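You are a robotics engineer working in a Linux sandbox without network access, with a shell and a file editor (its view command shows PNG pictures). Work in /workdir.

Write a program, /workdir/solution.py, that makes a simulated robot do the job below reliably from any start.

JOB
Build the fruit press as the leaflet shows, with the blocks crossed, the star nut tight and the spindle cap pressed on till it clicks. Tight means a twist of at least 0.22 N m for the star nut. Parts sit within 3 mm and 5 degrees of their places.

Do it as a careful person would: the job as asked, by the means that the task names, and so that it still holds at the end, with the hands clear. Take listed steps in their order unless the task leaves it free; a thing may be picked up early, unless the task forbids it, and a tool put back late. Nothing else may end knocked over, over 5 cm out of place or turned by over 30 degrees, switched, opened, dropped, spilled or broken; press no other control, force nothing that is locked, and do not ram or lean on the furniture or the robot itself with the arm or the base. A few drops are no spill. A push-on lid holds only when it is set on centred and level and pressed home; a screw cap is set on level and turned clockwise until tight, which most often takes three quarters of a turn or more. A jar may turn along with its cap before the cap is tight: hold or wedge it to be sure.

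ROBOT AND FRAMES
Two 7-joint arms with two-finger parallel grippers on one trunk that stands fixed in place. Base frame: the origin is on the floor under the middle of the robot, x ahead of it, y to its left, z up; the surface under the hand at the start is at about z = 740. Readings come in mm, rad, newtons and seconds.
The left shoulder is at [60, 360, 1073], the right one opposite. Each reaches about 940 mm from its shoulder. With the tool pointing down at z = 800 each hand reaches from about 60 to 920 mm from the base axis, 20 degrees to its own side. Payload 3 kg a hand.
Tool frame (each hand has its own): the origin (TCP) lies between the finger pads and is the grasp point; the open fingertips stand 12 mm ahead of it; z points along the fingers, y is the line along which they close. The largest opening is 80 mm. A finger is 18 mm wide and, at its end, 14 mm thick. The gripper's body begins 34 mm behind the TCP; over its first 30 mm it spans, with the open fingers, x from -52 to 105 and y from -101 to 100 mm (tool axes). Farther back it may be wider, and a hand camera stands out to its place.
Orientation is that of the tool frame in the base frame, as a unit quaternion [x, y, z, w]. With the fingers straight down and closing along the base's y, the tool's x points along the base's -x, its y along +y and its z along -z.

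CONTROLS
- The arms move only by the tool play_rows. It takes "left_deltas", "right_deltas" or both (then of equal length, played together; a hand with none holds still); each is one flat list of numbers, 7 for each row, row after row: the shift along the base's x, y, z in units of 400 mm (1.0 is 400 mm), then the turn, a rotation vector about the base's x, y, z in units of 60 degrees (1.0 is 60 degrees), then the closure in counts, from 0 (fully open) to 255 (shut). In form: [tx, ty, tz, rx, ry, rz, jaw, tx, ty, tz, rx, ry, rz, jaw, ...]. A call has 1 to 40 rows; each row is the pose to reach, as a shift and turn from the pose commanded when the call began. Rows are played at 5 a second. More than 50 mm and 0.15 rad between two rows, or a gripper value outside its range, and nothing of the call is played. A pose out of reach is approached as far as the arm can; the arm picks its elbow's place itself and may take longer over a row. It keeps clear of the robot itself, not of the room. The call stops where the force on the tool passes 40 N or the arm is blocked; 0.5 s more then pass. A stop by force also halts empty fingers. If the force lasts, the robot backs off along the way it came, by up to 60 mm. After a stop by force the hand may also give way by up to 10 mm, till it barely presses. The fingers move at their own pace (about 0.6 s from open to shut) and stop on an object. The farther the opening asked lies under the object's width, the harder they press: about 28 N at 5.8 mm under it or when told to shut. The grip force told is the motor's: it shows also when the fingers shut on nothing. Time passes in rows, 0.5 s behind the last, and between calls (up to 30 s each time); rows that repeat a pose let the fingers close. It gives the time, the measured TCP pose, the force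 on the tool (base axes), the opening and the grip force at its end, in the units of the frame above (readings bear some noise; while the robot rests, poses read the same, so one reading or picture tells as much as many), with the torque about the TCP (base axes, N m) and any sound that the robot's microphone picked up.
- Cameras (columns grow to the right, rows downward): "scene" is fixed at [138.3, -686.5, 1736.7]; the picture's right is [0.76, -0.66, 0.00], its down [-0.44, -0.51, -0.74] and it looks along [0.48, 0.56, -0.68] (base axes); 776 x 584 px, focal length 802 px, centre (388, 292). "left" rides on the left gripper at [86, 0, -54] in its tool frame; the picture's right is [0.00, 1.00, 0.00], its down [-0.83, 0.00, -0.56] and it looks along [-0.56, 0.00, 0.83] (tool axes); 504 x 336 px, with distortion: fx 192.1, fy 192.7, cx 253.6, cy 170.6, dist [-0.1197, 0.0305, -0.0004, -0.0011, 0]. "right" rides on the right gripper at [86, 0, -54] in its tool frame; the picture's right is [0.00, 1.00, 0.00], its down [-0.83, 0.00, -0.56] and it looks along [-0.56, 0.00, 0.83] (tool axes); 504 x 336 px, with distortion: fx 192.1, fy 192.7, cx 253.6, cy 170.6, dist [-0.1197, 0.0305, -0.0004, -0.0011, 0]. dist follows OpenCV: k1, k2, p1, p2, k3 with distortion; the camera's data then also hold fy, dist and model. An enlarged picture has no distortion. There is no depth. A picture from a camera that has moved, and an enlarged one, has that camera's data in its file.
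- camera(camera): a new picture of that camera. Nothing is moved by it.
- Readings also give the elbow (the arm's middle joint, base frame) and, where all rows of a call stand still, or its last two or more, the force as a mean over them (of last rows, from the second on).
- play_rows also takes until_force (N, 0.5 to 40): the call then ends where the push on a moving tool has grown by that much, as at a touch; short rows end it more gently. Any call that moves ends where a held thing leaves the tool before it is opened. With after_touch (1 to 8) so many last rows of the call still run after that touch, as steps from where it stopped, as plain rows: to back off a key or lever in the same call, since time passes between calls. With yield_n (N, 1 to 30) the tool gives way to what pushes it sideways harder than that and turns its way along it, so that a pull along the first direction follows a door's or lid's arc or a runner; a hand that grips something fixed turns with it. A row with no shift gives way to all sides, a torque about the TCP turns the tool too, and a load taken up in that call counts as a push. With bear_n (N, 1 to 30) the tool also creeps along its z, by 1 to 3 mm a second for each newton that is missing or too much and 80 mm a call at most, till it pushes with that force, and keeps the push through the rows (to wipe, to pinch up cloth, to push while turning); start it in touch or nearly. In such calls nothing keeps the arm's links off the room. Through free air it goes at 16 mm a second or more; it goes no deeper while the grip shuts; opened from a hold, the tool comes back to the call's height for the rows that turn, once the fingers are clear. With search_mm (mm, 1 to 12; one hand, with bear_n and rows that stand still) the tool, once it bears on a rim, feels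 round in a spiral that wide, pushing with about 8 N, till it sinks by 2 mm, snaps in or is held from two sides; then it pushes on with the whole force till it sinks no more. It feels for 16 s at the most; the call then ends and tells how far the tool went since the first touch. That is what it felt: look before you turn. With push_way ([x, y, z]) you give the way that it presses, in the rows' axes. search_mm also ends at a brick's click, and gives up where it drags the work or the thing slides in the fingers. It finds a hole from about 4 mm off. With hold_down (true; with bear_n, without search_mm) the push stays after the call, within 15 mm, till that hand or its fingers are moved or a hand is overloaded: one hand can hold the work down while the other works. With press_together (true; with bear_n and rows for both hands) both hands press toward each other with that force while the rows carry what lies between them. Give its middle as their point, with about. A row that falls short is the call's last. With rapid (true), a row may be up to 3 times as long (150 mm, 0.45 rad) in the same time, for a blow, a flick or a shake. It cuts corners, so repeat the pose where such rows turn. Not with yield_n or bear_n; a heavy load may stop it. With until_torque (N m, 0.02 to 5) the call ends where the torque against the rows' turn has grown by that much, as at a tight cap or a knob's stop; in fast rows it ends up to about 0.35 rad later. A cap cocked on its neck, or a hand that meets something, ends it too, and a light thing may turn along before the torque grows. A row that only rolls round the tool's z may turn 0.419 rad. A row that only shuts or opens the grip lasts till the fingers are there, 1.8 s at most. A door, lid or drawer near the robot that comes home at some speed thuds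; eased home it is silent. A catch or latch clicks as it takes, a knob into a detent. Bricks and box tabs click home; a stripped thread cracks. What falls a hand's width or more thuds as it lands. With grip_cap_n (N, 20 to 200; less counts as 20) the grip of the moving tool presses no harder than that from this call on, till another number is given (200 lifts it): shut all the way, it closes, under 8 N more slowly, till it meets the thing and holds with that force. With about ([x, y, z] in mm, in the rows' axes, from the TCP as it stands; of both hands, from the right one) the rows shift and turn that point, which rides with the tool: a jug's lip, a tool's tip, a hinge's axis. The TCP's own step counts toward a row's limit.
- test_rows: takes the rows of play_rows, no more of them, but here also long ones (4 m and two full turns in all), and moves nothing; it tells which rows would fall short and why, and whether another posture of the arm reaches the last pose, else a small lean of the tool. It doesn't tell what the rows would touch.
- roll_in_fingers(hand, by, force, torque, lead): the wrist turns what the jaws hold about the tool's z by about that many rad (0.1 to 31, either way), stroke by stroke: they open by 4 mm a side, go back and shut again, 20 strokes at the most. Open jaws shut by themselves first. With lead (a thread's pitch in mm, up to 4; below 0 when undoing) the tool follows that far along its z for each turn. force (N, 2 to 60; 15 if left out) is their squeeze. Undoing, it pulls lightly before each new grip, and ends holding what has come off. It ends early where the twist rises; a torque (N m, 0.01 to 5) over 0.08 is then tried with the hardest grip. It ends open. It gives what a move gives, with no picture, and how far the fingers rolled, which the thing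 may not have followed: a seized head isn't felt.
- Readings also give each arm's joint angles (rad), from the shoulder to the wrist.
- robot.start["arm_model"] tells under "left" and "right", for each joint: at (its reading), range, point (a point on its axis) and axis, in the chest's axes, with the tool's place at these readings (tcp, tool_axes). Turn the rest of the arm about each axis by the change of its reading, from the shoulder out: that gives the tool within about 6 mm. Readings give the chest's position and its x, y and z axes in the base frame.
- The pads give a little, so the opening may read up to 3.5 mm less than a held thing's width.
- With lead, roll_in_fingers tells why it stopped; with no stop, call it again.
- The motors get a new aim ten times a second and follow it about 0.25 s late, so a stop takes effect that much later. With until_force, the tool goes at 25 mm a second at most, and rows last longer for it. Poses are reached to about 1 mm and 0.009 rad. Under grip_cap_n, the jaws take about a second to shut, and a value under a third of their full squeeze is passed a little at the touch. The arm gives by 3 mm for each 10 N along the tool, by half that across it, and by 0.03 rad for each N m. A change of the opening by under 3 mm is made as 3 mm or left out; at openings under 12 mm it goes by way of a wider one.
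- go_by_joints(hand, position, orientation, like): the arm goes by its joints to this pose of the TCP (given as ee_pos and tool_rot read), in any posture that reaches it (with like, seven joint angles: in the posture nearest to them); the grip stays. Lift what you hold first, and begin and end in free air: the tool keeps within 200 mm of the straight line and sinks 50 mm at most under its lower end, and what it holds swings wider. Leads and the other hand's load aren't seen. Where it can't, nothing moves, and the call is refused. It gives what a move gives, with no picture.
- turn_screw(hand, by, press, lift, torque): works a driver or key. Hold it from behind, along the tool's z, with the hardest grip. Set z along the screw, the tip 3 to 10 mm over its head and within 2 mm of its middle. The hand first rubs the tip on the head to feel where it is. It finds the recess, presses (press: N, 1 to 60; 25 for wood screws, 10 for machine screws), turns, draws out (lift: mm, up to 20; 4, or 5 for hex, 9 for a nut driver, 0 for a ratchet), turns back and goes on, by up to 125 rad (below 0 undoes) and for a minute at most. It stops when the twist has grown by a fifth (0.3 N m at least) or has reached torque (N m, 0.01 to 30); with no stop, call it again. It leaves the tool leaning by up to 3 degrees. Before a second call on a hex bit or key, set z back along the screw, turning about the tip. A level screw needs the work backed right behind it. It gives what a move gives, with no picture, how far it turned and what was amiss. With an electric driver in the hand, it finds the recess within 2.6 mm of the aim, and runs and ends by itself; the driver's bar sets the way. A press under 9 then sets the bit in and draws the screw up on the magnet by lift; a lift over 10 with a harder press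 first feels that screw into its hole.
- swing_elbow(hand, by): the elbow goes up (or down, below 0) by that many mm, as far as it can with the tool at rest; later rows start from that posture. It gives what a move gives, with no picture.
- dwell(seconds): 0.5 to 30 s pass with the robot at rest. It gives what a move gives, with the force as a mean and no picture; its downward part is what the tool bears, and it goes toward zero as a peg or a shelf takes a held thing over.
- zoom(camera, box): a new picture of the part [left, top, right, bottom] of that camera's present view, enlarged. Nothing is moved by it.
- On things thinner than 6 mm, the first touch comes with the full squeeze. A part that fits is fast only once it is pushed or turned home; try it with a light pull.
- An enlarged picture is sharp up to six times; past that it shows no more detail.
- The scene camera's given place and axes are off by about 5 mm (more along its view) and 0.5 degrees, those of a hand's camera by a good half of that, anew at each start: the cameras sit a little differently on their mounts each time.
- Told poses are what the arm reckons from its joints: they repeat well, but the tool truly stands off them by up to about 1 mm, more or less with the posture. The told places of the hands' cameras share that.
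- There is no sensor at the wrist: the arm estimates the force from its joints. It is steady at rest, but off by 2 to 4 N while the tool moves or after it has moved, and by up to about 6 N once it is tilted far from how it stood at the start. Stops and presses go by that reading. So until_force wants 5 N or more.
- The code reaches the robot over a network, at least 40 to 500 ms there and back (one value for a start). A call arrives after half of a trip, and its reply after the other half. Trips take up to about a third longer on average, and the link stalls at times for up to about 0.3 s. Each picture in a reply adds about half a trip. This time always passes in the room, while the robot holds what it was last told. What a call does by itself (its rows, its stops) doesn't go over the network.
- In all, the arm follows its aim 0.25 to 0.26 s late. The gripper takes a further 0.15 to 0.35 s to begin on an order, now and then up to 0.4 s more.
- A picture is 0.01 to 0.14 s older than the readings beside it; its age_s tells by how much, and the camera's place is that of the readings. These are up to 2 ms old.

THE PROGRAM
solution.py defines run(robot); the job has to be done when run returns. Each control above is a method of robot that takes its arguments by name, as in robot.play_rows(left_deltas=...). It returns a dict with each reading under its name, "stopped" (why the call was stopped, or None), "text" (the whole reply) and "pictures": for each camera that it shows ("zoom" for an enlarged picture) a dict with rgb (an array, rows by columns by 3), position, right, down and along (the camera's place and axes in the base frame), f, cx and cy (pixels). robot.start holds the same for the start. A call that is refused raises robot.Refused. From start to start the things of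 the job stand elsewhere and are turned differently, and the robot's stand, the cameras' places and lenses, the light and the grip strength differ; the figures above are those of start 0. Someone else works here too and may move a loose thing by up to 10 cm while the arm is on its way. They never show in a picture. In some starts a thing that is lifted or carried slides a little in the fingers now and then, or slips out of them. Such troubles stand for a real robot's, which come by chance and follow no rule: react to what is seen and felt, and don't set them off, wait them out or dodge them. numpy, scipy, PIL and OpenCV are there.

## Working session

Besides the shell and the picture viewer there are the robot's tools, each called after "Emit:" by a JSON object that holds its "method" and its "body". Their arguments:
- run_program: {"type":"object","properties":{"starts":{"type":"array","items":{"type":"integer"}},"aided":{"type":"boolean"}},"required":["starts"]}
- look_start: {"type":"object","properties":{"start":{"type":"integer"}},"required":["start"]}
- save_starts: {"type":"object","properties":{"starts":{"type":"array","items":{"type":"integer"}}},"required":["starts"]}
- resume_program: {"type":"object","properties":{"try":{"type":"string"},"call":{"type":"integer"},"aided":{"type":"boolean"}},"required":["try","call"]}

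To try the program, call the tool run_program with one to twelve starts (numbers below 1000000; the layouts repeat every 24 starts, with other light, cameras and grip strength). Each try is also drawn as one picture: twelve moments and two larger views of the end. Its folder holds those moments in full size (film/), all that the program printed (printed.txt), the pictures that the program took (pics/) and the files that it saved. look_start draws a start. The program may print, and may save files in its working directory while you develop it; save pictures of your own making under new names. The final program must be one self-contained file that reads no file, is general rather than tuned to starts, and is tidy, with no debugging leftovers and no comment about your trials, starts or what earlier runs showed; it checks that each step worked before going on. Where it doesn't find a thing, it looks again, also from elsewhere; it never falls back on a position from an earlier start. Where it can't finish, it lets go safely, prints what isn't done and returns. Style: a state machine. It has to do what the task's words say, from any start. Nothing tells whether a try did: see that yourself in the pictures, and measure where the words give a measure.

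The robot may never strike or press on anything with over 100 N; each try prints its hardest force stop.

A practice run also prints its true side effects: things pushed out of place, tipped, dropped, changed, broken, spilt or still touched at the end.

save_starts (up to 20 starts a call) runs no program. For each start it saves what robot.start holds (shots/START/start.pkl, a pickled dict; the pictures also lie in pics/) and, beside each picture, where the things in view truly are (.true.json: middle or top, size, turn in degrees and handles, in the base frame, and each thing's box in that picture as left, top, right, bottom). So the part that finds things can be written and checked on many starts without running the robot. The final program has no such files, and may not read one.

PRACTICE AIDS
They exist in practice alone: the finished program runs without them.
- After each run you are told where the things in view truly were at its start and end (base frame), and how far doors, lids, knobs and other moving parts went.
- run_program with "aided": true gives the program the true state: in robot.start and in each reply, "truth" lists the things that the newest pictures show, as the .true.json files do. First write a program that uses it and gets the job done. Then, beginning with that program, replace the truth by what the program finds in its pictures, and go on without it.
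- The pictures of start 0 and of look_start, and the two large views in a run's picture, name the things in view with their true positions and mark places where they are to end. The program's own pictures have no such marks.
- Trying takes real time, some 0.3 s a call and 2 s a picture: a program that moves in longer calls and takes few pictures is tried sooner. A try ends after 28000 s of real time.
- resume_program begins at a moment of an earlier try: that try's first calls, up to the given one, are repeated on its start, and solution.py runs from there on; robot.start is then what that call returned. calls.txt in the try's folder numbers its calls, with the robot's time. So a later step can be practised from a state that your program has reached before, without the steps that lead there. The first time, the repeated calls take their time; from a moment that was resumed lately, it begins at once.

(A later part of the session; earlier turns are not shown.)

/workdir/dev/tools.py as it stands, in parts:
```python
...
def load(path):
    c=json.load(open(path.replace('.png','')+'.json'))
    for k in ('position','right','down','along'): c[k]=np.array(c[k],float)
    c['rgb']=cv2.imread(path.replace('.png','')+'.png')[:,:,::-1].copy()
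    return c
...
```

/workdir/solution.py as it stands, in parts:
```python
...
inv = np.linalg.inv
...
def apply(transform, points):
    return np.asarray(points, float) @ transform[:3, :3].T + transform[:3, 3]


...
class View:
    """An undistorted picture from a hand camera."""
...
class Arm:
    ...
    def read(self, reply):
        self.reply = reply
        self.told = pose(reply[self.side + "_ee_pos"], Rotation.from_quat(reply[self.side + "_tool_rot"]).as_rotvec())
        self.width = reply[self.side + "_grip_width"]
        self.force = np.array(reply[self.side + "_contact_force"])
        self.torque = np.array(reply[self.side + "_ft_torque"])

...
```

Emit:
{"method": "run_program", "body": {"starts": [0,1,2,3,4,5,6,7,8,9,10,11]}}

```text
start 0: the program ran to its end; ended at 29 s after 13 calls; force stops 0; side effects: none; picture: runs/009_start0/film.png
truly, at the start (base frame, mm): fruit press frame middle [744.0, 91.0, 833.0], turned -83.0 degrees; press stave middle [820.0, 490.0, 790.0], turned 0.0 degrees; press stave middle [820.0, 440.0, 790.0], turned 0.0 degrees; press stave middle [820.0, 390.0, 790.0], turned 0.0 degrees; press stave middle [820.0, 340.0, 790.0], turned 0.0 degrees; press stave middle [820.0, 290.0, 790.0], turned 0.0 degrees; press stave middle [745.0, 490.0, 790.0], turned 0.0 degrees; press stave middle [745.0, 440.0, 790.0], turned 0.0 degrees; press stave middle [745.0, 390.0, 790.0], turned 0.0 degrees; press stave middle [745.0, 340.0, 790.0], turned 0.0 degrees; press stave middle [745.0, 290.0, 790.0], turned 0.0 degrees; drain plate middle [800.0, -113.0, 753.0], turned -90.0 degrees; half plate middle [829.0, -240.0, 767.0], turned -90.0 degrees; press block middle [700.0, -113.0, 753.0], turned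 -90.0 degrees; half plate middle [749.0, -240.0, 767.0], turned -90.0 degrees; press block middle [635.0, -113.0, 753.0], turned -90.0 degrees
truly, at the end (base frame, mm): fruit press frame middle [744.0, 91.0, 833.0], turned -83.0 degrees; press stave middle [820.0, 490.0, 790.0], turned 0.0 degrees; press stave middle [820.0, 440.0, 790.0], turned 0.0 degrees; press stave middle [820.0, 390.0, 790.0], turned 0.0 degrees; press stave middle [820.0, 340.0, 790.0], turned 0.0 degrees; press stave middle [820.0, 290.0, 790.0], turned 0.0 degrees; press stave middle [745.0, 490.0, 790.0], turned 0.0 degrees; press stave middle [745.0, 440.0, 790.0], turned 0.0 degrees; press stave middle [745.0, 390.0, 790.0], turned 0.0 degrees; press stave middle [745.0, 340.0, 790.0], turned 0.0 degrees; press stave middle [745.0, 290.0, 790.0], turned 0.0 degrees; drain plate middle [800.0, -113.0, 753.0], turned -90.0 degrees; half plate middle [829.0, -240.0, 767.0], turned -90.0 degrees; press block middle [700.0, -113.0, 753.0], turned -90.0 degrees; half plate middle [749.0, -240.0, 767.0], turned -90.0 degrees; press block middle [635.0, -113.0, 753.0], turned -90.0 degrees
left 560 None [ 4.835e+02  2.500e-01 -2.720e+00] [-0.326, 0.166, 0.03, 2.143, -0.307, 0.258, -2.737] 8.1
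left 330 None [ 4.566e+02  2.300e-01 -2.690e+00] [-0.157, 0.091, 0.188, 2.244, -0.368, 0.234, -2.691] 10.3
left 100 None [ 5.0224e+02  2.7000e-01 -2.7500e+00] [0.042, 0.229, 0.326, 2.061, -0.475, 0.304, -2.616] 12.8
right -70 None [ 5.1304e+02  2.9000e-01 -2.7600e+00] [0.426, 0.248, -0.019, 2.03, -0.265, 0.286, -2.772] 22.1
right -300 None [ 4.5845e+02  2.3000e-01 -2.6900e+00] [0.229, 0.098, -0.148, 2.239, -0.274, 0.222, -2.758] 24.5

start 1: the program ran to its end; ended at 29 s after 13 calls; force stops 0; side effects: none; picture: runs/009_start1/film.png
truly, at the start (base frame, mm): fruit press frame middle [735.0, 118.0, 833.0], turned -66.0 degrees; press stave middle [808.0, 486.0, 790.0], turned -3.0 degrees; press stave middle [805.0, 436.0, 790.0], turned -3.0 degrees; press stave middle [802.0, 386.0, 790.0], turned -3.0 degrees; press stave middle [799.0, 336.0, 790.0], turned -3.0 degrees; press stave middle [797.0, 286.0, 790.0], turned -3.0 degrees; press stave middle [733.0, 490.0, 790.0], turned -3.0 degrees; press stave middle [730.0, 440.0, 790.0], turned -3.0 degrees; press stave middle [727.0, 390.0, 790.0], turned -3.0 degrees; press stave middle [724.0, 341.0, 790.0], turned -3.0 degrees; press stave middle [722.0, 291.0, 790.0], turned -3.0 degrees; drain plate middle [804.0, -110.0, 753.0], turned -88.0 degrees; half plate middle [839.0, -235.0, 767.0], turned -88.0 degrees; press block middle [705.0, -114.0, 753.0], turned -88.0 degrees; half plate middle [759.0, -239.0, 767.0], turned -88.0 degrees; press block middle [640.0, -117.0, 753.0], turned -88.0 degrees
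truly, at the end (base frame, mm): fruit press frame middle [735.0, 118.0, 833.0], turned -66.0 degrees; press stave middle [808.0, 486.0, 790.0], turned -3.0 degrees; press stave middle [805.0, 436.0, 790.0], turned -3.0 degrees; press stave middle [802.0, 386.0, 790.0], turned -3.0 degrees; press stave middle [799.0, 336.0, 790.0], turned -3.0 degrees; press stave middle [797.0, 286.0, 790.0], turned -3.0 degrees; press stave middle [733.0, 490.0, 790.0], turned -3.0 degrees; press stave middle [730.0, 440.0, 790.0], turned -3.0 degrees; press stave middle [727.0, 390.0, 790.0], turned -3.0 degrees; press stave middle [724.0, 341.0, 790.0], turned -3.0 degrees; press stave middle [722.0, 291.0, 790.0], turned -3.0 degrees; drain plate middle [804.0, -110.0, 753.0], turned -88.0 degrees; half plate middle [839.0, -235.0, 767.0], turned -88.0 degrees; press block middle [705.0, -114.0, 753.0], turned -88.0 degrees; half plate middle [759.0, -239.0, 767.0], turned -88.0 degrees; press block middle [640.0, -117.0, 753.0], turned -88.0 degrees
left 560 None [ 4.836e+02  2.500e-01 -2.720e+00] [-0.298, 0.164, 0.002, 2.145, -0.29, 0.257, -2.749] 8.2
left 330 None [ 4.566e+02  2.300e-01 -2.690e+00] [-0.126, 0.089, 0.157, 2.246, -0.368, 0.227, -2.688] 10.6
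left 100 None [ 5.0215e+02  2.7000e-01 -2.7500e+00] [0.063, 0.227, 0.305, 2.063, -0.452, 0.298, -2.63] 13.1
right -70 None [ 5.1317e+02  2.9000e-01 -2.7600e+00] [0.545, 0.248, -0.14, 2.035, -0.185, 0.278, -2.831] 22.5
right -300 None [ 4.5849e+02  2.3000e-01 -2.6900e+00] [0.407, 0.098, -0.325, 2.244, -0.225, 0.22, -2.794] 24.9

start 2: the program ran to its end; ended at 29 s after 13 calls; force stops 0; side effects: none; picture: runs/009_start2/film.png
truly, at the start (base frame, mm): fruit press frame middle [740.0, -15.0, 833.0], turned -101.0 degrees; press stave middle [793.0, 348.0, 790.0], turned 3.0 degrees; press stave middle [795.0, 299.0, 790.0], turned 3.0 degrees; press stave middle [798.0, 249.0, 790.0], turned 3.0 degrees; press stave middle [800.0, 199.0, 790.0], turned 3.0 degrees; press stave middle [803.0, 149.0, 790.0], turned 3.0 degrees; press stave middle [718.0, 345.0, 790.0], turned 3.0 degrees; press stave middle [720.0, 295.0, 790.0], turned 3.0 degrees; press stave middle [723.0, 245.0, 790.0], turned 3.0 degrees; press stave middle [725.0, 195.0, 790.0], turned 3.0 degrees; press stave middle [728.0, 145.0, 790.0], turned 3.0 degrees; drain plate middle [794.0, -249.0, 753.0], turned -85.0 degrees; half plate middle [835.0, -373.0, 767.0], turned -85.0 degrees; press block middle [695.0, -258.0, 753.0], turned -85.0 degrees; half plate middle [755.0, -380.0, 767.0], turned -85.0 degrees; press block middle [630.0, -264.0, 753.0], turned -85.0 degrees
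truly, at the end (base frame, mm): fruit press frame middle [740.0, -15.0, 833.0], turned -101.0 degrees; press stave middle [793.0, 348.0, 790.0], turned 3.0 degrees; press stave middle [795.0, 299.0, 790.0], turned 3.0 degrees; press stave middle [798.0, 249.0, 790.0], turned 3.0 degrees; press stave middle [800.0, 199.0, 790.0], turned 3.0 degrees; press stave middle [803.0, 149.0, 790.0], turned 3.0 degrees; press stave middle [718.0, 345.0, 790.0], turned 3.0 degrees; press stave middle [720.0, 295.0, 790.0], turned 3.0 degrees; press stave middle [723.0, 245.0, 790.0], turned 3.0 degrees; press stave middle [725.0, 195.0, 790.0], turned 3.0 degrees; press stave middle [728.0, 145.0, 790.0], turned 3.0 degrees; drain plate middle [794.0, -249.0, 753.0], turned -85.0 degrees; half plate middle [835.0, -373.0, 767.0], turned -85.0 degrees; press block middle [695.0, -258.0, 753.0], turned -85.0 degrees; half plate middle [755.0, -380.0, 767.0], turned -85.0 degrees; press block middle [630.0, -264.0, 753.0], turned -85.0 degrees
left 560 None [ 4.8362e+02  2.5000e-01 -2.7200e+00] [-0.326, 0.164, 0.03, 2.147, -0.319, 0.251, -2.726] 7.4
left 330 None [ 4.5672e+02  2.3000e-01 -2.6900e+00] [-0.157, 0.091, 0.188, 2.244, -0.379, 0.23, -2.681] 10.0
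left 100 None [ 5.0236e+02  2.7000e-01 -2.7500e+00] [0.035, 0.232, 0.335, 2.056, -0.463, 0.305, -2.628] 12.7
right -70 None [ 5.1316e+02  2.9000e-01 -2.7600e+00] [0.374, 0.246, 0.033, 2.03, -0.297, 0.288, -2.745] 22.1
right -300 None [ 4.5857e+02  2.3000e-01 -2.6900e+00] [0.171, 0.087, -0.089, 2.246, -0.281, 0.229, -2.754] 24.8

start 3: the program ran to its end; ended at 27 s after 13 calls; force stops 0; side effects: none; picture: runs/009_start3/film.png
truly, at the start (base frame, mm): fruit press frame middle [726.0, -51.0, 833.0], turned -92.0 degrees; press stave middle [820.0, 340.0, 790.0], turned 0.0 degrees; press stave middle [820.0, 290.0, 790.0], turned 0.0 degrees; press stave middle [820.0, 240.0, 790.0], turned 0.0 degrees; press stave middle [820.0, 190.0, 790.0], turned 0.0 degrees; press stave middle [820.0, 140.0, 790.0], turned 0.0 degrees; press stave middle [745.0, 340.0, 790.0], turned 0.0 degrees; press stave middle [745.0, 290.0, 790.0], turned 0.0 degrees; press stave middle [745.0, 240.0, 790.0], turned 0.0 degrees; press stave middle [745.0, 190.0, 790.0], turned 0.0 degrees; press stave middle [745.0, 140.0, 790.0], turned 0.0 degrees; drain plate middle [809.0, -257.0, 753.0], turned -94.0 degrees; half plate middle [831.0, -385.0, 767.0], turned -94.0 degrees; press block middle [710.0, -251.0, 753.0], turned -94.0 degrees; half plate middle [751.0, -380.0, 767.0], turned -94.0 degrees; press block middle [645.0, -247.0, 753.0], turned -94.0 degrees
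truly, at the end (base frame, mm): fruit press frame middle [726.0, -51.0, 833.0], turned -92.0 degrees; press stave middle [820.0, 340.0, 790.0], turned 0.0 degrees; press stave middle [820.0, 290.0, 790.0], turned 0.0 degrees; press stave middle [820.0, 240.0, 790.0], turned 0.0 degrees; press stave middle [820.0, 190.0, 790.0], turned 0.0 degrees; press stave middle [820.0, 140.0, 790.0], turned 0.0 degrees; press stave middle [745.0, 340.0, 790.0], turned 0.0 degrees; press stave middle [745.0, 290.0, 790.0], turned 0.0 degrees; press stave middle [745.0, 240.0, 790.0], turned 0.0 degrees; press stave middle [745.0, 190.0, 790.0], turned 0.0 degrees; press stave middle [745.0, 140.0, 790.0], turned 0.0 degrees; drain plate middle [809.0, -257.0, 753.0], turned -94.0 degrees; half plate middle [831.0, -385.0, 767.0], turned -94.0 degrees; press block middle [710.0, -251.0, 753.0], turned -94.0 degrees; half plate middle [751.0, -380.0, 767.0], turned -94.0 degrees; press block middle [645.0, -247.0, 753.0], turned -94.0 degrees
left 560 None [ 4.8362e+02  2.5000e-01 -2.7200e+00] [-0.18, 0.164, -0.115, 2.15, -0.243, 0.248, -2.784] 7.4
left 330 None [ 4.5672e+02  2.3000e-01 -2.6900e+00] [-0.01, 0.087, 0.044, 2.251, -0.335, 0.22, -2.71] 9.6
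left 100 None [ 5.0236e+02  2.7000e-01 -2.7500e+00] [0.155, 0.222, 0.211, 2.066, -0.394, 0.288, -2.677] 12.0
right -70 None [ 5.1316e+02  2.9000e-01 -2.7600e+00] [0.286, 0.248, 0.12, 2.028, -0.358, 0.29, -2.707] 21.0
right -300 None [ 4.5857e+02  2.3000e-01 -2.6900e+00] [0.077, 0.093, 0.0, 2.244, -0.311, 0.225, -2.733] 23.2

start 4: the program ran to its end; ended at 30 s after 13 calls; force stops 0; side effects: none; picture: runs/009_start4/film.png
truly, at the start (base frame, mm): fruit press frame middle [726.0, 108.0, 833.0], turned -92.0 degrees; press stave middle [820.0, 490.0, 790.0], turned 0.0 degrees; press stave middle [820.0, 440.0, 790.0], turned 0.0 degrees; press stave middle [820.0, 390.0, 790.0], turned 0.0 degrees; press stave middle [820.0, 340.0, 790.0], turned 0.0 degrees; press stave middle [820.0, 290.0, 790.0], turned 0.0 degrees; press stave middle [745.0, 490.0, 790.0], turned 0.0 degrees; press stave middle [745.0, 440.0, 790.0], turned 0.0 degrees; press stave middle [745.0, 390.0, 790.0], turned 0.0 degrees; press stave middle [745.0, 340.0, 790.0], turned 0.0 degrees; press stave middle [745.0, 290.0, 790.0], turned 0.0 degrees; drain plate middle [792.0, -105.0, 753.0], turned -84.0 degrees; half plate middle [834.0, -228.0, 767.0], turned -84.0 degrees; press block middle [692.0, -116.0, 753.0], turned -84.0 degrees; half plate middle [755.0, -236.0, 767.0], turned -84.0 degrees; press block middle [628.0, -123.0, 753.0], turned -84.0 degrees
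truly, at the end (base frame, mm): fruit press frame middle [726.0, 108.0, 833.0], turned -92.0 degrees; press stave middle [820.0, 490.0, 790.0], turned 0.0 degrees; press stave middle [820.0, 440.0, 790.0], turned 0.0 degrees; press stave middle [820.0, 390.0, 790.0], turned 0.0 degrees; press stave middle [820.0, 340.0, 790.0], turned 0.0 degrees; press stave middle [820.0, 290.0, 790.0], turned 0.0 degrees; press stave middle [745.0, 490.0, 790.0], turned 0.0 degrees; press stave middle [745.0, 440.0, 790.0], turned 0.0 degrees; press stave middle [745.0, 390.0, 790.0], turned 0.0 degrees; press stave middle [745.0, 340.0, 790.0], turned 0.0 degrees; press stave middle [745.0, 290.0, 790.0], turned 0.0 degrees; drain plate middle [792.0, -105.0, 753.0], turned -84.0 degrees; half plate middle [834.0, -228.0, 767.0], turned -84.0 degrees; press block middle [692.0, -116.0, 753.0], turned -84.0 degrees; half plate middle [755.0, -236.0, 767.0], turned -84.0 degrees; press block middle [628.0, -123.0, 753.0], turned -84.0 degrees
left 560 None [ 4.8361e+02  2.5000e-01 -2.7200e+00] [-0.12, 0.168, -0.175, 2.15, -0.215, 0.241, -2.806] 8.0
left 330 None [ 4.5661e+02  2.3000e-01 -2.6900e+00] [0.054, 0.089, -0.021, 2.246, -0.333, 0.23, -2.707] 10.4
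left 100 None [ 5.0217e+02  2.7000e-01 -2.7500e+00] [0.215, 0.222, 0.152, 2.066, -0.377, 0.281, -2.686] 13.1
right -70 None [ 5.1319e+02  2.9000e-01 -2.7600e+00] [0.545, 0.246, -0.138, 2.037, -0.182, 0.274, -2.827] 22.5
right -300 None [ 4.5851e+02  2.3000e-01 -2.6900e+00] [0.354, 0.099, -0.272, 2.244, -0.227, 0.218, -2.793] 25.1

start 5: the program ran to its end; ended at 27 s after 13 calls; force stops 0; side effects: none; picture: runs/009_start5/film.png
truly, at the start (base frame, mm): fruit press frame middle [745.0, -32.0, 833.0], turned -94.0 degrees; press stave middle [820.0, 340.0, 790.0], turned 0.0 degrees; press stave middle [820.0, 290.0, 790.0], turned 0.0 degrees; press stave middle [820.0, 240.0, 790.0], turned 0.0 degrees; press stave middle [820.0, 190.0, 790.0], turned 0.0 degrees; press stave middle [820.0, 140.0, 790.0], turned 0.0 degrees; press stave middle [745.0, 340.0, 790.0], turned 0.0 degrees; press stave middle [745.0, 290.0, 790.0], turned 0.0 degrees; press stave middle [745.0, 240.0, 790.0], turned 0.0 degrees; press stave middle [745.0, 190.0, 790.0], turned 0.0 degrees; press stave middle [745.0, 140.0, 790.0], turned 0.0 degrees; drain plate middle [805.0, -261.0, 753.0], turned -88.0 degrees; half plate middle [840.0, -387.0, 767.0], turned -88.0 degrees; press block middle [705.0, -265.0, 753.0], turned -88.0 degrees; half plate middle [760.0, -390.0, 767.0], turned -88.0 degrees; press block middle [640.0, -268.0, 753.0], turned -88.0 degrees
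truly, at the end (base frame, mm): fruit press frame middle [745.0, -32.0, 833.0], turned -94.0 degrees; press stave middle [820.0, 340.0, 790.0], turned 0.0 degrees; press stave middle [820.0, 290.0, 790.0], turned 0.0 degrees; press stave middle [820.0, 240.0, 790.0], turned 0.0 degrees; press stave middle [820.0, 190.0, 790.0], turned 0.0 degrees; press stave middle [820.0, 140.0, 790.0], turned 0.0 degrees; press stave middle [745.0, 340.0, 790.0], turned 0.0 degrees; press stave middle [745.0, 290.0, 790.0], turned 0.0 degrees; press stave middle [745.0, 240.0, 790.0], turned 0.0 degrees; press stave middle [745.0, 190.0, 790.0], turned 0.0 degrees; press stave middle [745.0, 140.0, 790.0], turned 0.0 degrees; drain plate middle [805.0, -261.0, 753.0], turned -88.0 degrees; half plate middle [840.0, -387.0, 767.0], turned -88.0 degrees; press block middle [705.0, -265.0, 753.0], turned -88.0 degrees; half plate middle [760.0, -390.0, 767.0], turned -88.0 degrees; press block middle [640.0, -268.0, 753.0], turned -88.0 degrees
left 560 None [ 4.8363e+02  2.5000e-01 -2.7200e+00] [-0.197, 0.164, -0.098, 2.15, -0.253, 0.246, -2.773] 7.7
left 330 None [ 4.567e+02  2.300e-01 -2.690e+00] [-0.026, 0.089, 0.058, 2.25, -0.353, 0.222, -2.695] 9.7
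left 100 None [ 5.0231e+02  2.7000e-01 -2.7500e+00] [0.145, 0.223, 0.223, 2.066, -0.408, 0.286, -2.667] 11.9
right -70 None [ 5.1318e+02  2.9000e-01 -2.7600e+00] [0.3, 0.248, 0.108, 2.026, -0.344, 0.297, -2.717] 20.7
right -300 None [ 4.5857e+02  2.3000e-01 -2.6900e+00] [0.091, 0.093, -0.014, 2.243, -0.3, 0.229, -2.747] 22.8

start 6: the program ran to its end; ended at 30 s after 13 calls; force stops 0; side effects: none; picture: runs/009_start6/film.png
truly, at the start (base frame, mm): fruit press frame middle [749.0, 178.0, 833.0], turned -74.0 degrees; press stave middle [820.0, 540.0, 790.0], turned 0.0 degrees; press stave middle [820.0, 490.0, 790.0], turned 0.0 degrees; press stave middle [820.0, 440.0, 790.0], turned 0.0 degrees; press stave middle [820.0, 390.0, 790.0], turned 0.0 degrees; press stave middle [820.0, 340.0, 790.0], turned 0.0 degrees; press stave middle [745.0, 540.0, 790.0], turned 0.0 degrees; press stave middle [745.0, 490.0, 790.0], turned 0.0 degrees; press stave middle [745.0, 440.0, 790.0], turned 0.0 degrees; press stave middle [745.0, 390.0, 790.0], turned 0.0 degrees; press stave middle [745.0, 340.0, 790.0], turned 0.0 degrees; drain plate middle [815.0, -36.0, 753.0], turned -92.0 degrees; half plate middle [840.0, -164.0, 767.0], turned -92.0 degrees; press block middle [715.0, -33.0, 753.0], turned -92.0 degrees; half plate middle [760.0, -162.0, 767.0], turned -92.0 degrees; press block middle [650.0, -32.0, 753.0], turned -92.0 degrees
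truly, at the end (base frame, mm): fruit press frame middle [749.0, 178.0, 833.0], turned -74.0 degrees; press stave middle [820.0, 540.0, 790.0], turned 0.0 degrees; press stave middle [820.0, 490.0, 790.0], turned 0.0 degrees; press stave middle [820.0, 440.0, 790.0], turned 0.0 degrees; press stave middle [820.0, 390.0, 790.0], turned 0.0 degrees; press stave middle [820.0, 340.0, 790.0], turned 0.0 degrees; press stave middle [745.0, 540.0, 790.0], turned 0.0 degrees; press stave middle [745.0, 490.0, 790.0], turned 0.0 degrees; press stave middle [745.0, 440.0, 790.0], turned 0.0 degrees; press stave middle [745.0, 390.0, 790.0], turned 0.0 degrees; press stave middle [745.0, 340.0, 790.0], turned 0.0 degrees; drain plate middle [815.0, -36.0, 753.0], turned -92.0 degrees; half plate middle [840.0, -164.0, 767.0], turned -92.0 degrees; press block middle [715.0, -33.0, 753.0], turned -92.0 degrees; half plate middle [760.0, -162.0, 767.0], turned -92.0 degrees; press block middle [650.0, -32.0, 753.0], turned -92.0 degrees
left 560 None [ 4.8375e+02  2.5000e-01 -2.7200e+00] [-0.321, 0.164, 0.024, 2.143, -0.318, 0.26, -2.723] 8.7
left 330 None [ 4.5679e+02  2.3000e-01 -2.6900e+00] [-0.152, 0.091, 0.185, 2.243, -0.38, 0.234, -2.674] 11.3
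left 100 None [ 5.0236e+02  2.7000e-01 -2.7500e+00] [0.038, 0.23, 0.328, 2.063, -0.475, 0.295, -2.621] 13.9
right -70 None [ 5.1331e+02  2.9000e-01 -2.7600e+00] [0.422, 0.248, -0.016, 2.03, -0.271, 0.288, -2.766] 23.3
right -300 None [ 4.5867e+02  2.3000e-01 -2.6900e+00] [0.23, 0.099, -0.148, 2.239, -0.295, 0.223, -2.735] 25.7

start 7: the program ran to its end; ended at 29 s after 13 calls; force stops 0; side effects: none; picture: runs/009_start7/film.png
truly, at the start (base frame, mm): fruit press frame middle [735.0, 60.0, 833.0], turned -90.0 degrees; press stave middle [820.0, 440.0, 790.0], turned 0.0 degrees; press stave middle [820.0, 390.0, 790.0], turned 0.0 degrees; press stave middle [820.0, 340.0, 790.0], turned 0.0 degrees; press stave middle [820.0, 290.0, 790.0], turned 0.0 degrees; press stave middle [820.0, 240.0, 790.0], turned 0.0 degrees; press stave middle [745.0, 440.0, 790.0], turned 0.0 degrees; press stave middle [745.0, 390.0, 790.0], turned 0.0 degrees; press stave middle [745.0, 340.0, 790.0], turned 0.0 degrees; press stave middle [745.0, 290.0, 790.0], turned 0.0 degrees; press stave middle [745.0, 240.0, 790.0], turned 0.0 degrees; drain plate middle [801.0, -148.0, 753.0], turned -90.0 degrees; half plate middle [830.0, -275.0, 767.0], turned -90.0 degrees; press block middle [701.0, -149.0, 753.0], turned -90.0 degrees; half plate middle [750.0, -275.0, 767.0], turned -90.0 degrees; press block middle [636.0, -149.0, 753.0], turned -90.0 degrees
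truly, at the end (base frame, mm): fruit press frame middle [735.0, 60.0, 833.0], turned -90.0 degrees; press stave middle [820.0, 440.0, 790.0], turned 0.0 degrees; press stave middle [820.0, 390.0, 790.0], turned 0.0 degrees; press stave middle [820.0, 340.0, 790.0], turned 0.0 degrees; press stave middle [820.0, 290.0, 790.0], turned 0.0 degrees; press stave middle [820.0, 240.0, 790.0], turned 0.0 degrees; press stave middle [745.0, 440.0, 790.0], turned 0.0 degrees; press stave middle [745.0, 390.0, 790.0], turned 0.0 degrees; press stave middle [745.0, 340.0, 790.0], turned 0.0 degrees; press stave middle [745.0, 290.0, 790.0], turned 0.0 degrees; press stave middle [745.0, 240.0, 790.0], turned 0.0 degrees; drain plate middle [801.0, -148.0, 753.0], turned -90.0 degrees; half plate middle [830.0, -275.0, 767.0], turned -90.0 degrees; press block middle [701.0, -149.0, 753.0], turned -90.0 degrees; half plate middle [750.0, -275.0, 767.0], turned -90.0 degrees; press block middle [636.0, -149.0, 753.0], turned -90.0 degrees
left 560 None [ 4.8377e+02  2.5000e-01 -2.7200e+00] [-0.141, 0.166, -0.155, 2.15, -0.236, 0.243, -2.787] 8.1
left 330 None [ 4.568e+02  2.300e-01 -2.690e+00] [0.026, 0.089, 0.007, 2.248, -0.323, 0.22, -2.717] 10.5
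left 100 None [ 5.0238e+02  2.7000e-01 -2.7500e+00] [0.188, 0.222, 0.178, 2.066, -0.384, 0.284, -2.686] 13.1
right -70 None [ 5.1332e+02  2.9000e-01 -2.7600e+00] [0.269, 0.251, 0.138, 2.025, -0.351, 0.295, -2.712] 22.4
right -300 None [ 4.5868e+02  2.3000e-01 -2.6900e+00] [0.068, 0.091, 0.01, 2.244, -0.326, 0.227, -2.717] 24.8

start 8: the program ran to its end; ended at 30 s after 13 calls; force stops 0; side effects: none; picture: runs/009_start8/film.png
truly, at the start (base frame, mm): fruit press frame middle [747.0, 46.0, 833.0], turned -77.0 degrees; press stave middle [819.0, 436.0, 790.0], turned -1.0 degrees; press stave middle [818.0, 386.0, 790.0], turned -1.0 degrees; press stave middle [818.0, 336.0, 790.0], turned -1.0 degrees; press stave middle [818.0, 286.0, 790.0], turned -1.0 degrees; press stave middle [817.0, 236.0, 790.0], turned -1.0 degrees; press stave middle [744.0, 436.0, 790.0], turned -1.0 degrees; press stave middle [743.0, 386.0, 790.0], turned -1.0 degrees; press stave middle [743.0, 336.0, 790.0], turned -1.0 degrees; press stave middle [743.0, 286.0, 790.0], turned -1.0 degrees; press stave middle [742.0, 236.0, 790.0], turned -1.0 degrees; drain plate middle [810.0, -162.0, 753.0], turned -92.0 degrees; half plate middle [834.0, -290.0, 767.0], turned -92.0 degrees; press block middle [710.0, -158.0, 753.0], turned -92.0 degrees; half plate middle [754.0, -287.0, 767.0], turned -92.0 degrees; press block middle [645.0, -156.0, 753.0], turned -92.0 degrees
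truly, at the end (base frame, mm): fruit press frame middle [747.0, 46.0, 833.0], turned -77.0 degrees; press stave middle [819.0, 436.0, 790.0], turned -1.0 degrees; press stave middle [818.0, 386.0, 790.0], turned -1.0 degrees; press stave middle [818.0, 336.0, 790.0], turned -1.0 degrees; press stave middle [818.0, 286.0, 790.0], turned -1.0 degrees; press stave middle [817.0, 236.0, 790.0], turned -1.0 degrees; press stave middle [744.0, 436.0, 790.0], turned -1.0 degrees; press stave middle [743.0, 386.0, 790.0], turned -1.0 degrees; press stave middle [743.0, 336.0, 790.0], turned -1.0 degrees; press stave middle [743.0, 286.0, 790.0], turned -1.0 degrees; press stave middle [742.0, 236.0, 790.0], turned -1.0 degrees; drain plate middle [810.0, -162.0, 753.0], turned -92.0 degrees; half plate middle [834.0, -290.0, 767.0], turned -92.0 degrees; press block middle [710.0, -158.0, 753.0], turned -92.0 degrees; half plate middle [754.0, -287.0, 767.0], turned -92.0 degrees; press block middle [645.0, -156.0, 753.0], turned -92.0 degrees
left 560 None [ 4.8377e+02  2.5000e-01 -2.7200e+00] [-0.6, 0.171, 0.302, 2.14, -0.436, 0.269, -2.641] 8.0
left 330 None [ 4.5677e+02  2.3000e-01 -2.6900e+00] [-0.428, 0.098, 0.457, 2.241, -0.447, 0.244, -2.628] 10.7
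left 100 None [ 5.0231e+02  2.7000e-01 -2.7500e+00] [-0.241, 0.271, 0.616, 2.046, -0.649, 0.335, -2.498] 13.4
right -70 None [ 5.1333e+02  2.9000e-01 -2.7600e+00] [0.517, 0.248, -0.11, 2.033, -0.19, 0.281, -2.824] 22.9
right -300 None [ 4.5867e+02  2.3000e-01 -2.6900e+00] [0.328, 0.098, -0.248, 2.244, -0.239, 0.215, -2.786] 25.6

start 9: the program ran to its end; ended at 26 s after 13 calls; force stops 0; side effects: none; picture: runs/009_start9/film.png
truly, at the start (base frame, mm): fruit press frame middle [727.0, -44.0, 833.0], turned -92.0 degrees; press stave middle [820.0, 340.0, 790.0], turned 0.0 degrees; press stave middle [820.0, 290.0, 790.0], turned 0.0 degrees; press stave middle [820.0, 240.0, 790.0], turned 0.0 degrees; press stave middle [820.0, 190.0, 790.0], turned 0.0 degrees; press stave middle [820.0, 140.0, 790.0], turned 0.0 degrees; press stave middle [745.0, 340.0, 790.0], turned 0.0 degrees; press stave middle [745.0, 290.0, 790.0], turned 0.0 degrees; press stave middle [745.0, 240.0, 790.0], turned 0.0 degrees; press stave middle [745.0, 190.0, 790.0], turned 0.0 degrees; press stave middle [745.0, 140.0, 790.0], turned 0.0 degrees; drain plate middle [800.0, -263.0, 753.0], turned -90.0 degrees; half plate middle [829.0, -390.0, 767.0], turned -90.0 degrees; press block middle [700.0, -263.0, 753.0], turned -90.0 degrees; half plate middle [749.0, -390.0, 767.0], turned -90.0 degrees; press block middle [635.0, -263.0, 753.0], turned -90.0 degrees
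truly, at the end (base frame, mm): fruit press frame middle [727.0, -44.0, 833.0], turned -92.0 degrees; press stave middle [820.0, 340.0, 790.0], turned 0.0 degrees; press stave middle [820.0, 290.0, 790.0], turned 0.0 degrees; press stave middle [820.0, 240.0, 790.0], turned 0.0 degrees; press stave middle [820.0, 190.0, 790.0], turned 0.0 degrees; press stave middle [820.0, 140.0, 790.0], turned 0.0 degrees; press stave middle [745.0, 340.0, 790.0], turned 0.0 degrees; press stave middle [745.0, 290.0, 790.0], turned 0.0 degrees; press stave middle [745.0, 240.0, 790.0], turned 0.0 degrees; press stave middle [745.0, 190.0, 790.0], turned 0.0 degrees; press stave middle [745.0, 140.0, 790.0], turned 0.0 degrees; drain plate middle [800.0, -263.0, 753.0], turned -90.0 degrees; half plate middle [829.0, -390.0, 767.0], turned -90.0 degrees; press block middle [700.0, -263.0, 753.0], turned -90.0 degrees; half plate middle [749.0, -390.0, 767.0], turned -90.0 degrees; press block middle [635.0, -263.0, 753.0], turned -90.0 degrees
left 560 None [ 4.8369e+02  2.5000e-01 -2.7200e+00] [-0.272, 0.166, -0.024, 2.145, -0.288, 0.251, -2.745] 7.1
left 330 None [ 4.5669e+02  2.3000e-01 -2.6900e+00] [-0.103, 0.091, 0.136, 2.246, -0.356, 0.23, -2.697] 9.2
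left 100 None [ 5.0224e+02  2.7000e-01 -2.7500e+00] [0.086, 0.229, 0.283, 2.061, -0.454, 0.295, -2.63] 11.2
right -70 None [ 5.1326e+02  2.9000e-01 -2.7600e+00] [0.337, 0.248, 0.07, 2.03, -0.319, 0.29, -2.735] 20.0
right -300 None [ 4.5859e+02  2.3000e-01 -2.6900e+00] [0.14, 0.093, -0.058, 2.244, -0.311, 0.225, -2.723] 22.2

start 10: the program ran to its end; ended at 33 s after 13 calls; force stops 0; side effects: none; picture: runs/009_start10/film.png
truly, at the start (base frame, mm): fruit press frame middle [737.0, 17.0, 833.0], turned -97.0 degrees; press stave middle [790.0, 393.0, 790.0], turned 0.0 degrees; press stave middle [790.0, 343.0, 790.0], turned 0.0 degrees; press stave middle [790.0, 293.0, 790.0], turned 0.0 degrees; press stave middle [790.0, 243.0, 790.0], turned 0.0 degrees; press stave middle [790.0, 193.0, 790.0], turned 0.0 degrees; press stave middle [715.0, 393.0, 790.0], turned 0.0 degrees; press stave middle [715.0, 343.0, 790.0], turned 0.0 degrees; press stave middle [715.0, 293.0, 790.0], turned 0.0 degrees; press stave middle [715.0, 243.0, 790.0], turned 0.0 degrees; press stave middle [715.0, 193.0, 790.0], turned 0.0 degrees; drain plate middle [806.0, -186.0, 753.0], turned -87.0 degrees; half plate middle [842.0, -311.0, 767.0], turned -87.0 degrees; press block middle [706.0, -191.0, 753.0], turned -87.0 degrees; half plate middle [762.0, -315.0, 767.0], turned -87.0 degrees; press block middle [641.0, -195.0, 753.0], turned -87.0 degrees
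truly, at the end (base frame, mm): fruit press frame middle [737.0, 17.0, 833.0], turned -97.0 degrees; press stave middle [790.0, 393.0, 790.0], turned 0.0 degrees; press stave middle [790.0, 343.0, 790.0], turned 0.0 degrees; press stave middle [790.0, 293.0, 790.0], turned 0.0 degrees; press stave middle [790.0, 243.0, 790.0], turned 0.0 degrees; press stave middle [790.0, 193.0, 790.0], turned 0.0 degrees; press stave middle [715.0, 393.0, 790.0], turned 0.0 degrees; press stave middle [715.0, 343.0, 790.0], turned 0.0 degrees; press stave middle [715.0, 293.0, 790.0], turned 0.0 degrees; press stave middle [715.0, 243.0, 790.0], turned 0.0 degrees; press stave middle [715.0, 193.0, 790.0], turned 0.0 degrees; drain plate middle [806.0, -186.0, 753.0], turned -87.0 degrees; half plate middle [842.0, -311.0, 767.0], turned -87.0 degrees; press block middle [706.0, -191.0, 753.0], turned -87.0 degrees; half plate middle [762.0, -315.0, 767.0], turned -87.0 degrees; press block middle [641.0, -195.0, 753.0], turned -87.0 degrees
left 560 None [ 4.836e+02  2.500e-01 -2.720e+00] [-0.18, 0.164, -0.117, 2.152, -0.234, 0.244, -2.791] 8.7
left 330 None [ 4.5663e+02  2.3000e-01 -2.6900e+00] [-0.007, 0.087, 0.044, 2.246, -0.33, 0.234, -2.717] 11.6
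left 100 None [ 5.0222e+02  2.7000e-01 -2.7500e+00] [0.164, 0.223, 0.206, 2.065, -0.401, 0.29, -2.665] 14.6
right -70 None [ 5.1316e+02  2.9000e-01 -2.7600e+00] [0.319, 0.248, 0.087, 2.028, -0.332, 0.29, -2.724] 24.8
right -300 None [ 4.5851e+02  2.3000e-01 -2.6900e+00] [0.12, 0.096, -0.04, 2.238, -0.319, 0.227, -2.716] 27.7

start 11: the program ran to its end; ended at 31 s after 13 calls; force stops 0; side effects: none; picture: runs/009_start11/film.png
truly, at the start (base frame, mm): fruit press frame middle [745.0, 46.0, 833.0], turned -95.0 degrees; press stave middle [788.0, 444.0, 790.0], turned 2.0 degrees; press stave middle [790.0, 394.0, 790.0], turned 2.0 degrees; press stave middle [792.0, 344.0, 790.0], turned 2.0 degrees; press stave middle [794.0, 294.0, 790.0], turned 2.0 degrees; press stave middle [795.0, 244.0, 790.0], turned 2.0 degrees; press stave middle [713.0, 442.0, 790.0], turned 2.0 degrees; press stave middle [715.0, 392.0, 790.0], turned 2.0 degrees; press stave middle [717.0, 342.0, 790.0], turned 2.0 degrees; press stave middle [719.0, 292.0, 790.0], turned 2.0 degrees; press stave middle [720.0, 242.0, 790.0], turned 2.0 degrees; drain plate middle [817.0, -149.0, 753.0], turned -89.0 degrees; half plate middle [849.0, -275.0, 767.0], turned -89.0 degrees; press block middle [717.0, -151.0, 753.0], turned -89.0 degrees; half plate middle [769.0, -277.0, 767.0], turned -89.0 degrees; press block middle [652.0, -153.0, 753.0], turned -89.0 degrees
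truly, at the end (base frame, mm): fruit press frame middle [745.0, 46.0, 833.0], turned -95.0 degrees; press stave middle [788.0, 444.0, 790.0], turned 2.0 degrees; press stave middle [790.0, 394.0, 790.0], turned 2.0 degrees; press stave middle [792.0, 344.0, 790.0], turned 2.0 degrees; press stave middle [794.0, 294.0, 790.0], turned 2.0 degrees; press stave middle [795.0, 244.0, 790.0], turned 2.0 degrees; press stave middle [713.0, 442.0, 790.0], turned 2.0 degrees; press stave middle [715.0, 392.0, 790.0], turned 2.0 degrees; press stave middle [717.0, 342.0, 790.0], turned 2.0 degrees; press stave middle [719.0, 292.0, 790.0], turned 2.0 degrees; press stave middle [720.0, 242.0, 790.0], turned 2.0 degrees; drain plate middle [817.0, -149.0, 753.0], turned -89.0 degrees; half plate middle [849.0, -275.0, 767.0], turned -89.0 degrees; press block middle [717.0, -151.0, 753.0], turned -89.0 degrees; half plate middle [769.0, -277.0, 767.0], turned -89.0 degrees; press block middle [652.0, -153.0, 753.0], turned -89.0 degrees
left 560 None [ 4.8367e+02  2.5000e-01 -2.7200e+00] [-0.269, 0.164, -0.028, 2.145, -0.29, 0.257, -2.744] 8.1
left 330 None [ 4.5668e+02  2.3000e-01 -2.6900e+00] [-0.098, 0.089, 0.129, 2.246, -0.377, 0.229, -2.679] 10.8
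left 100 None [ 5.0222e+02  2.7000e-01 -2.7500e+00] [0.084, 0.225, 0.286, 2.063, -0.449, 0.297, -2.637] 13.7
right -70 None [ 5.1324e+02  2.9000e-01 -2.7600e+00] [0.506, 0.248, -0.098, 2.032, -0.199, 0.281, -2.82] 23.6
right -300 None [ 4.5857e+02  2.3000e-01 -2.6900e+00] [0.316, 0.098, -0.234, 2.243, -0.243, 0.22, -2.782] 26.2
```

```bash
cd /workdir; export OMP_NUM_THREADS=1 OPENBLAS_NUM_THREADS=1; cat > dev/v1.py <<'EOF'
import pickle,sys
exec(open('/workdir/solution.py').read())
def plan(v,z,x0=520,x1=1020,y0=-620,y1=800,s=1.0):
    X,Y=np.meshgrid(np.arange(x1,x0,-1/s),np.arange(y1,y0,-1/s),indexing='ij')
    P=apply(inv(v.camera),np.dstack([X,Y,0*X+z]));uv=(P[...,:2]/P[...,2:]*v.focal+v.centre).astype(np.float32)
    im=cv2.remap(v.picture['rgb'],uv[...,0],uv[...,1],cv2.INTER_CUBIC)
    ok=(uv[...,0]>0)&(uv[...,1]>0)&(uv[...,0]<503)&(uv[...,1]<331)
    return im,np.where(ok,np.hypot(X-v.camera[0,3],Y-v.camera[1,3]),1e9)
o=[]
for s in sys.argv[1:]:
    L=pickle.load(open(f'/workdir/runs/009_start{s}/log.pkl','rb'))
    r=[plan(View(p,np.eye(4)),745) for _,p in L];k=np.argmin([d for _,d in r],0)
    im=np.take_along_axis(np.array([i for i,_ in r]),k[None,...,None],0)[0]
    cv2.putText(im,s,(5,30),0,1,(255,255,255),2);o.append(im)
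cv2.imwrite('/workdir/dev/m.png',np.vstack(o)[...,::-1])
EOF
python3 dev/v1.py 0 1 2
```

```text
(no output)
```

View /workdir/dev/m.png

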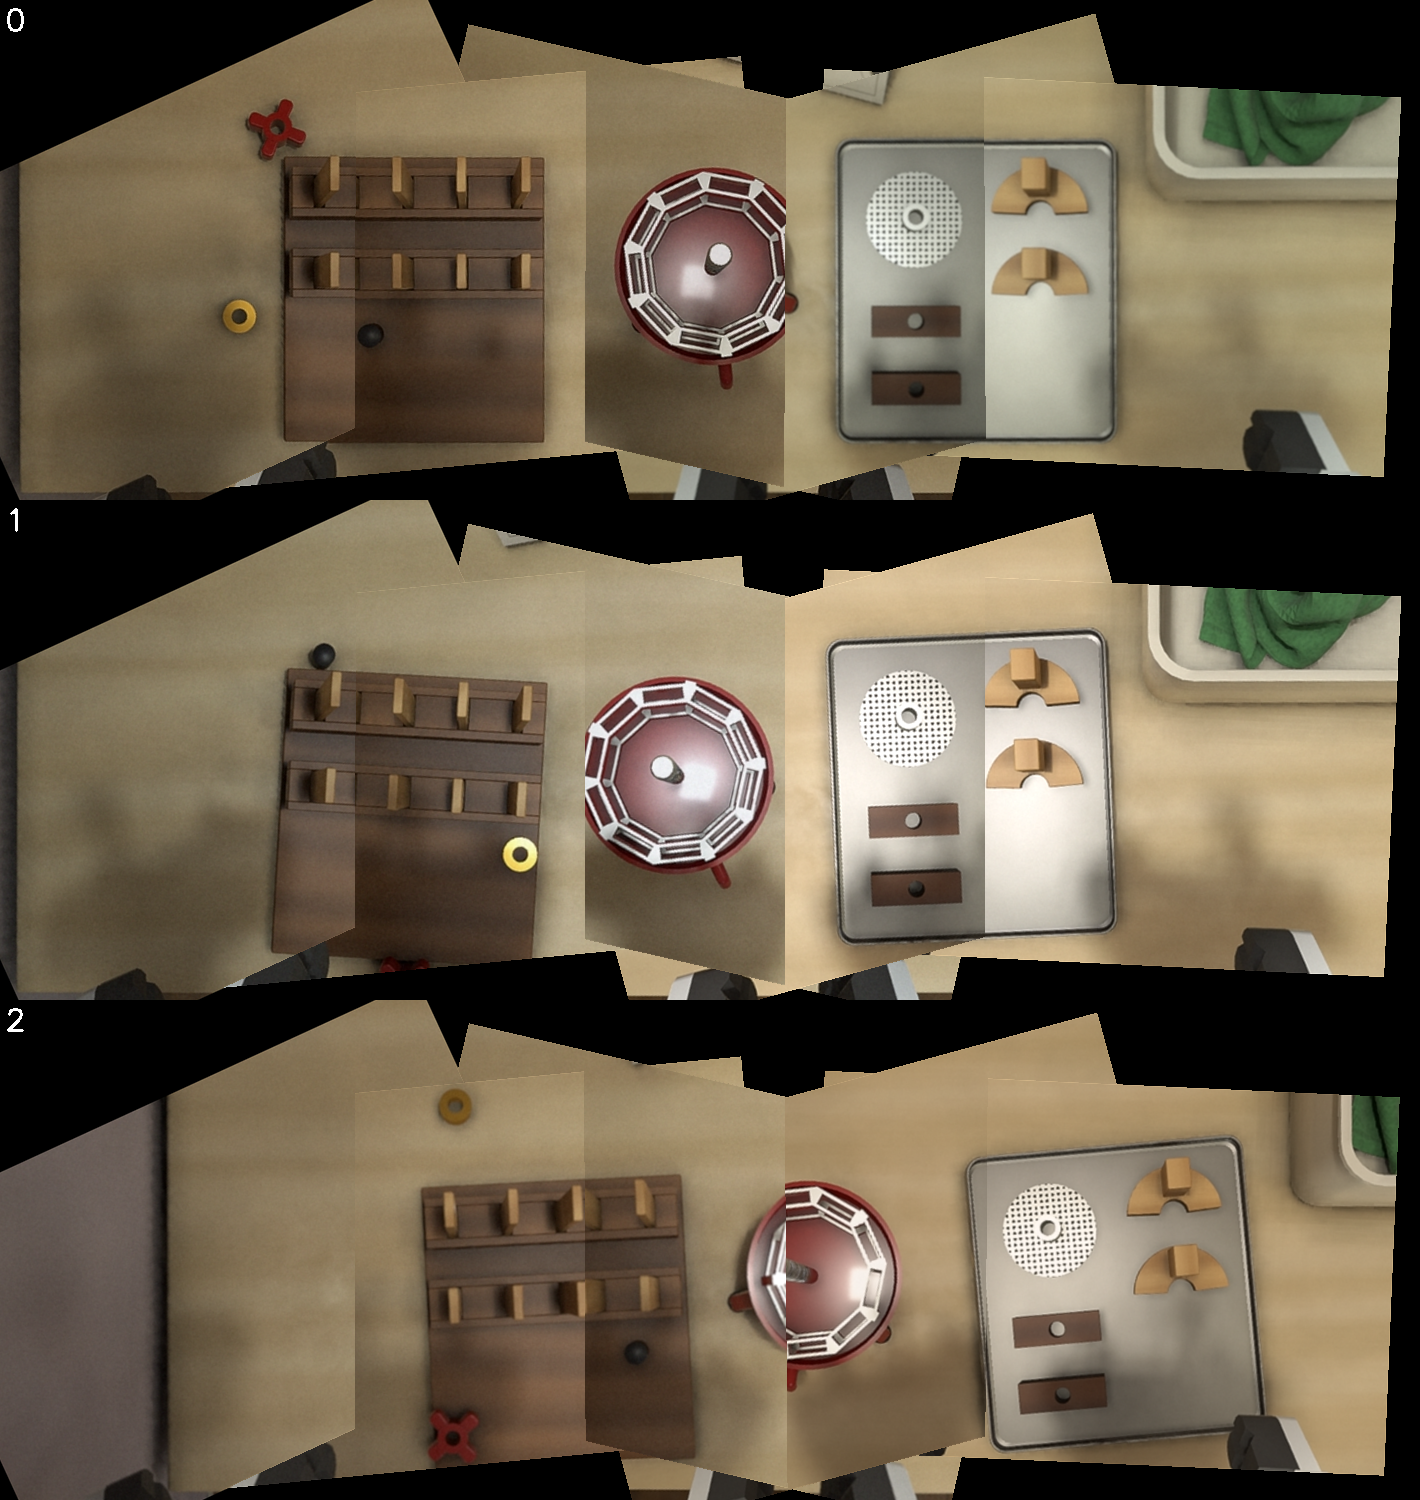

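```bash
cd /workdir; export OMP_NUM_THREADS=1 OPENBLAS_NUM_THREADS=1; python3 dev/v1.py 3 4 5 6 7 8 9 10 11; python3 - <<'EOF'
import cv2,numpy as np
im=cv2.imread('/workdir/dev/m.png');r=[im[k*500:(k+1)*500,:1300] for k in range(9)]+[np.zeros((500,1300,3),np.uint8)]
o=np.vstack([np.hstack(r[2*k:2*k+2]) for k in range(5)])
cv2.imwrite('/workdir/dev/m.png',cv2.resize(o,None,fx=.6,fy=.6,interpolation=cv2.INTER_AREA))
EOF
```

```text
(no output)
```

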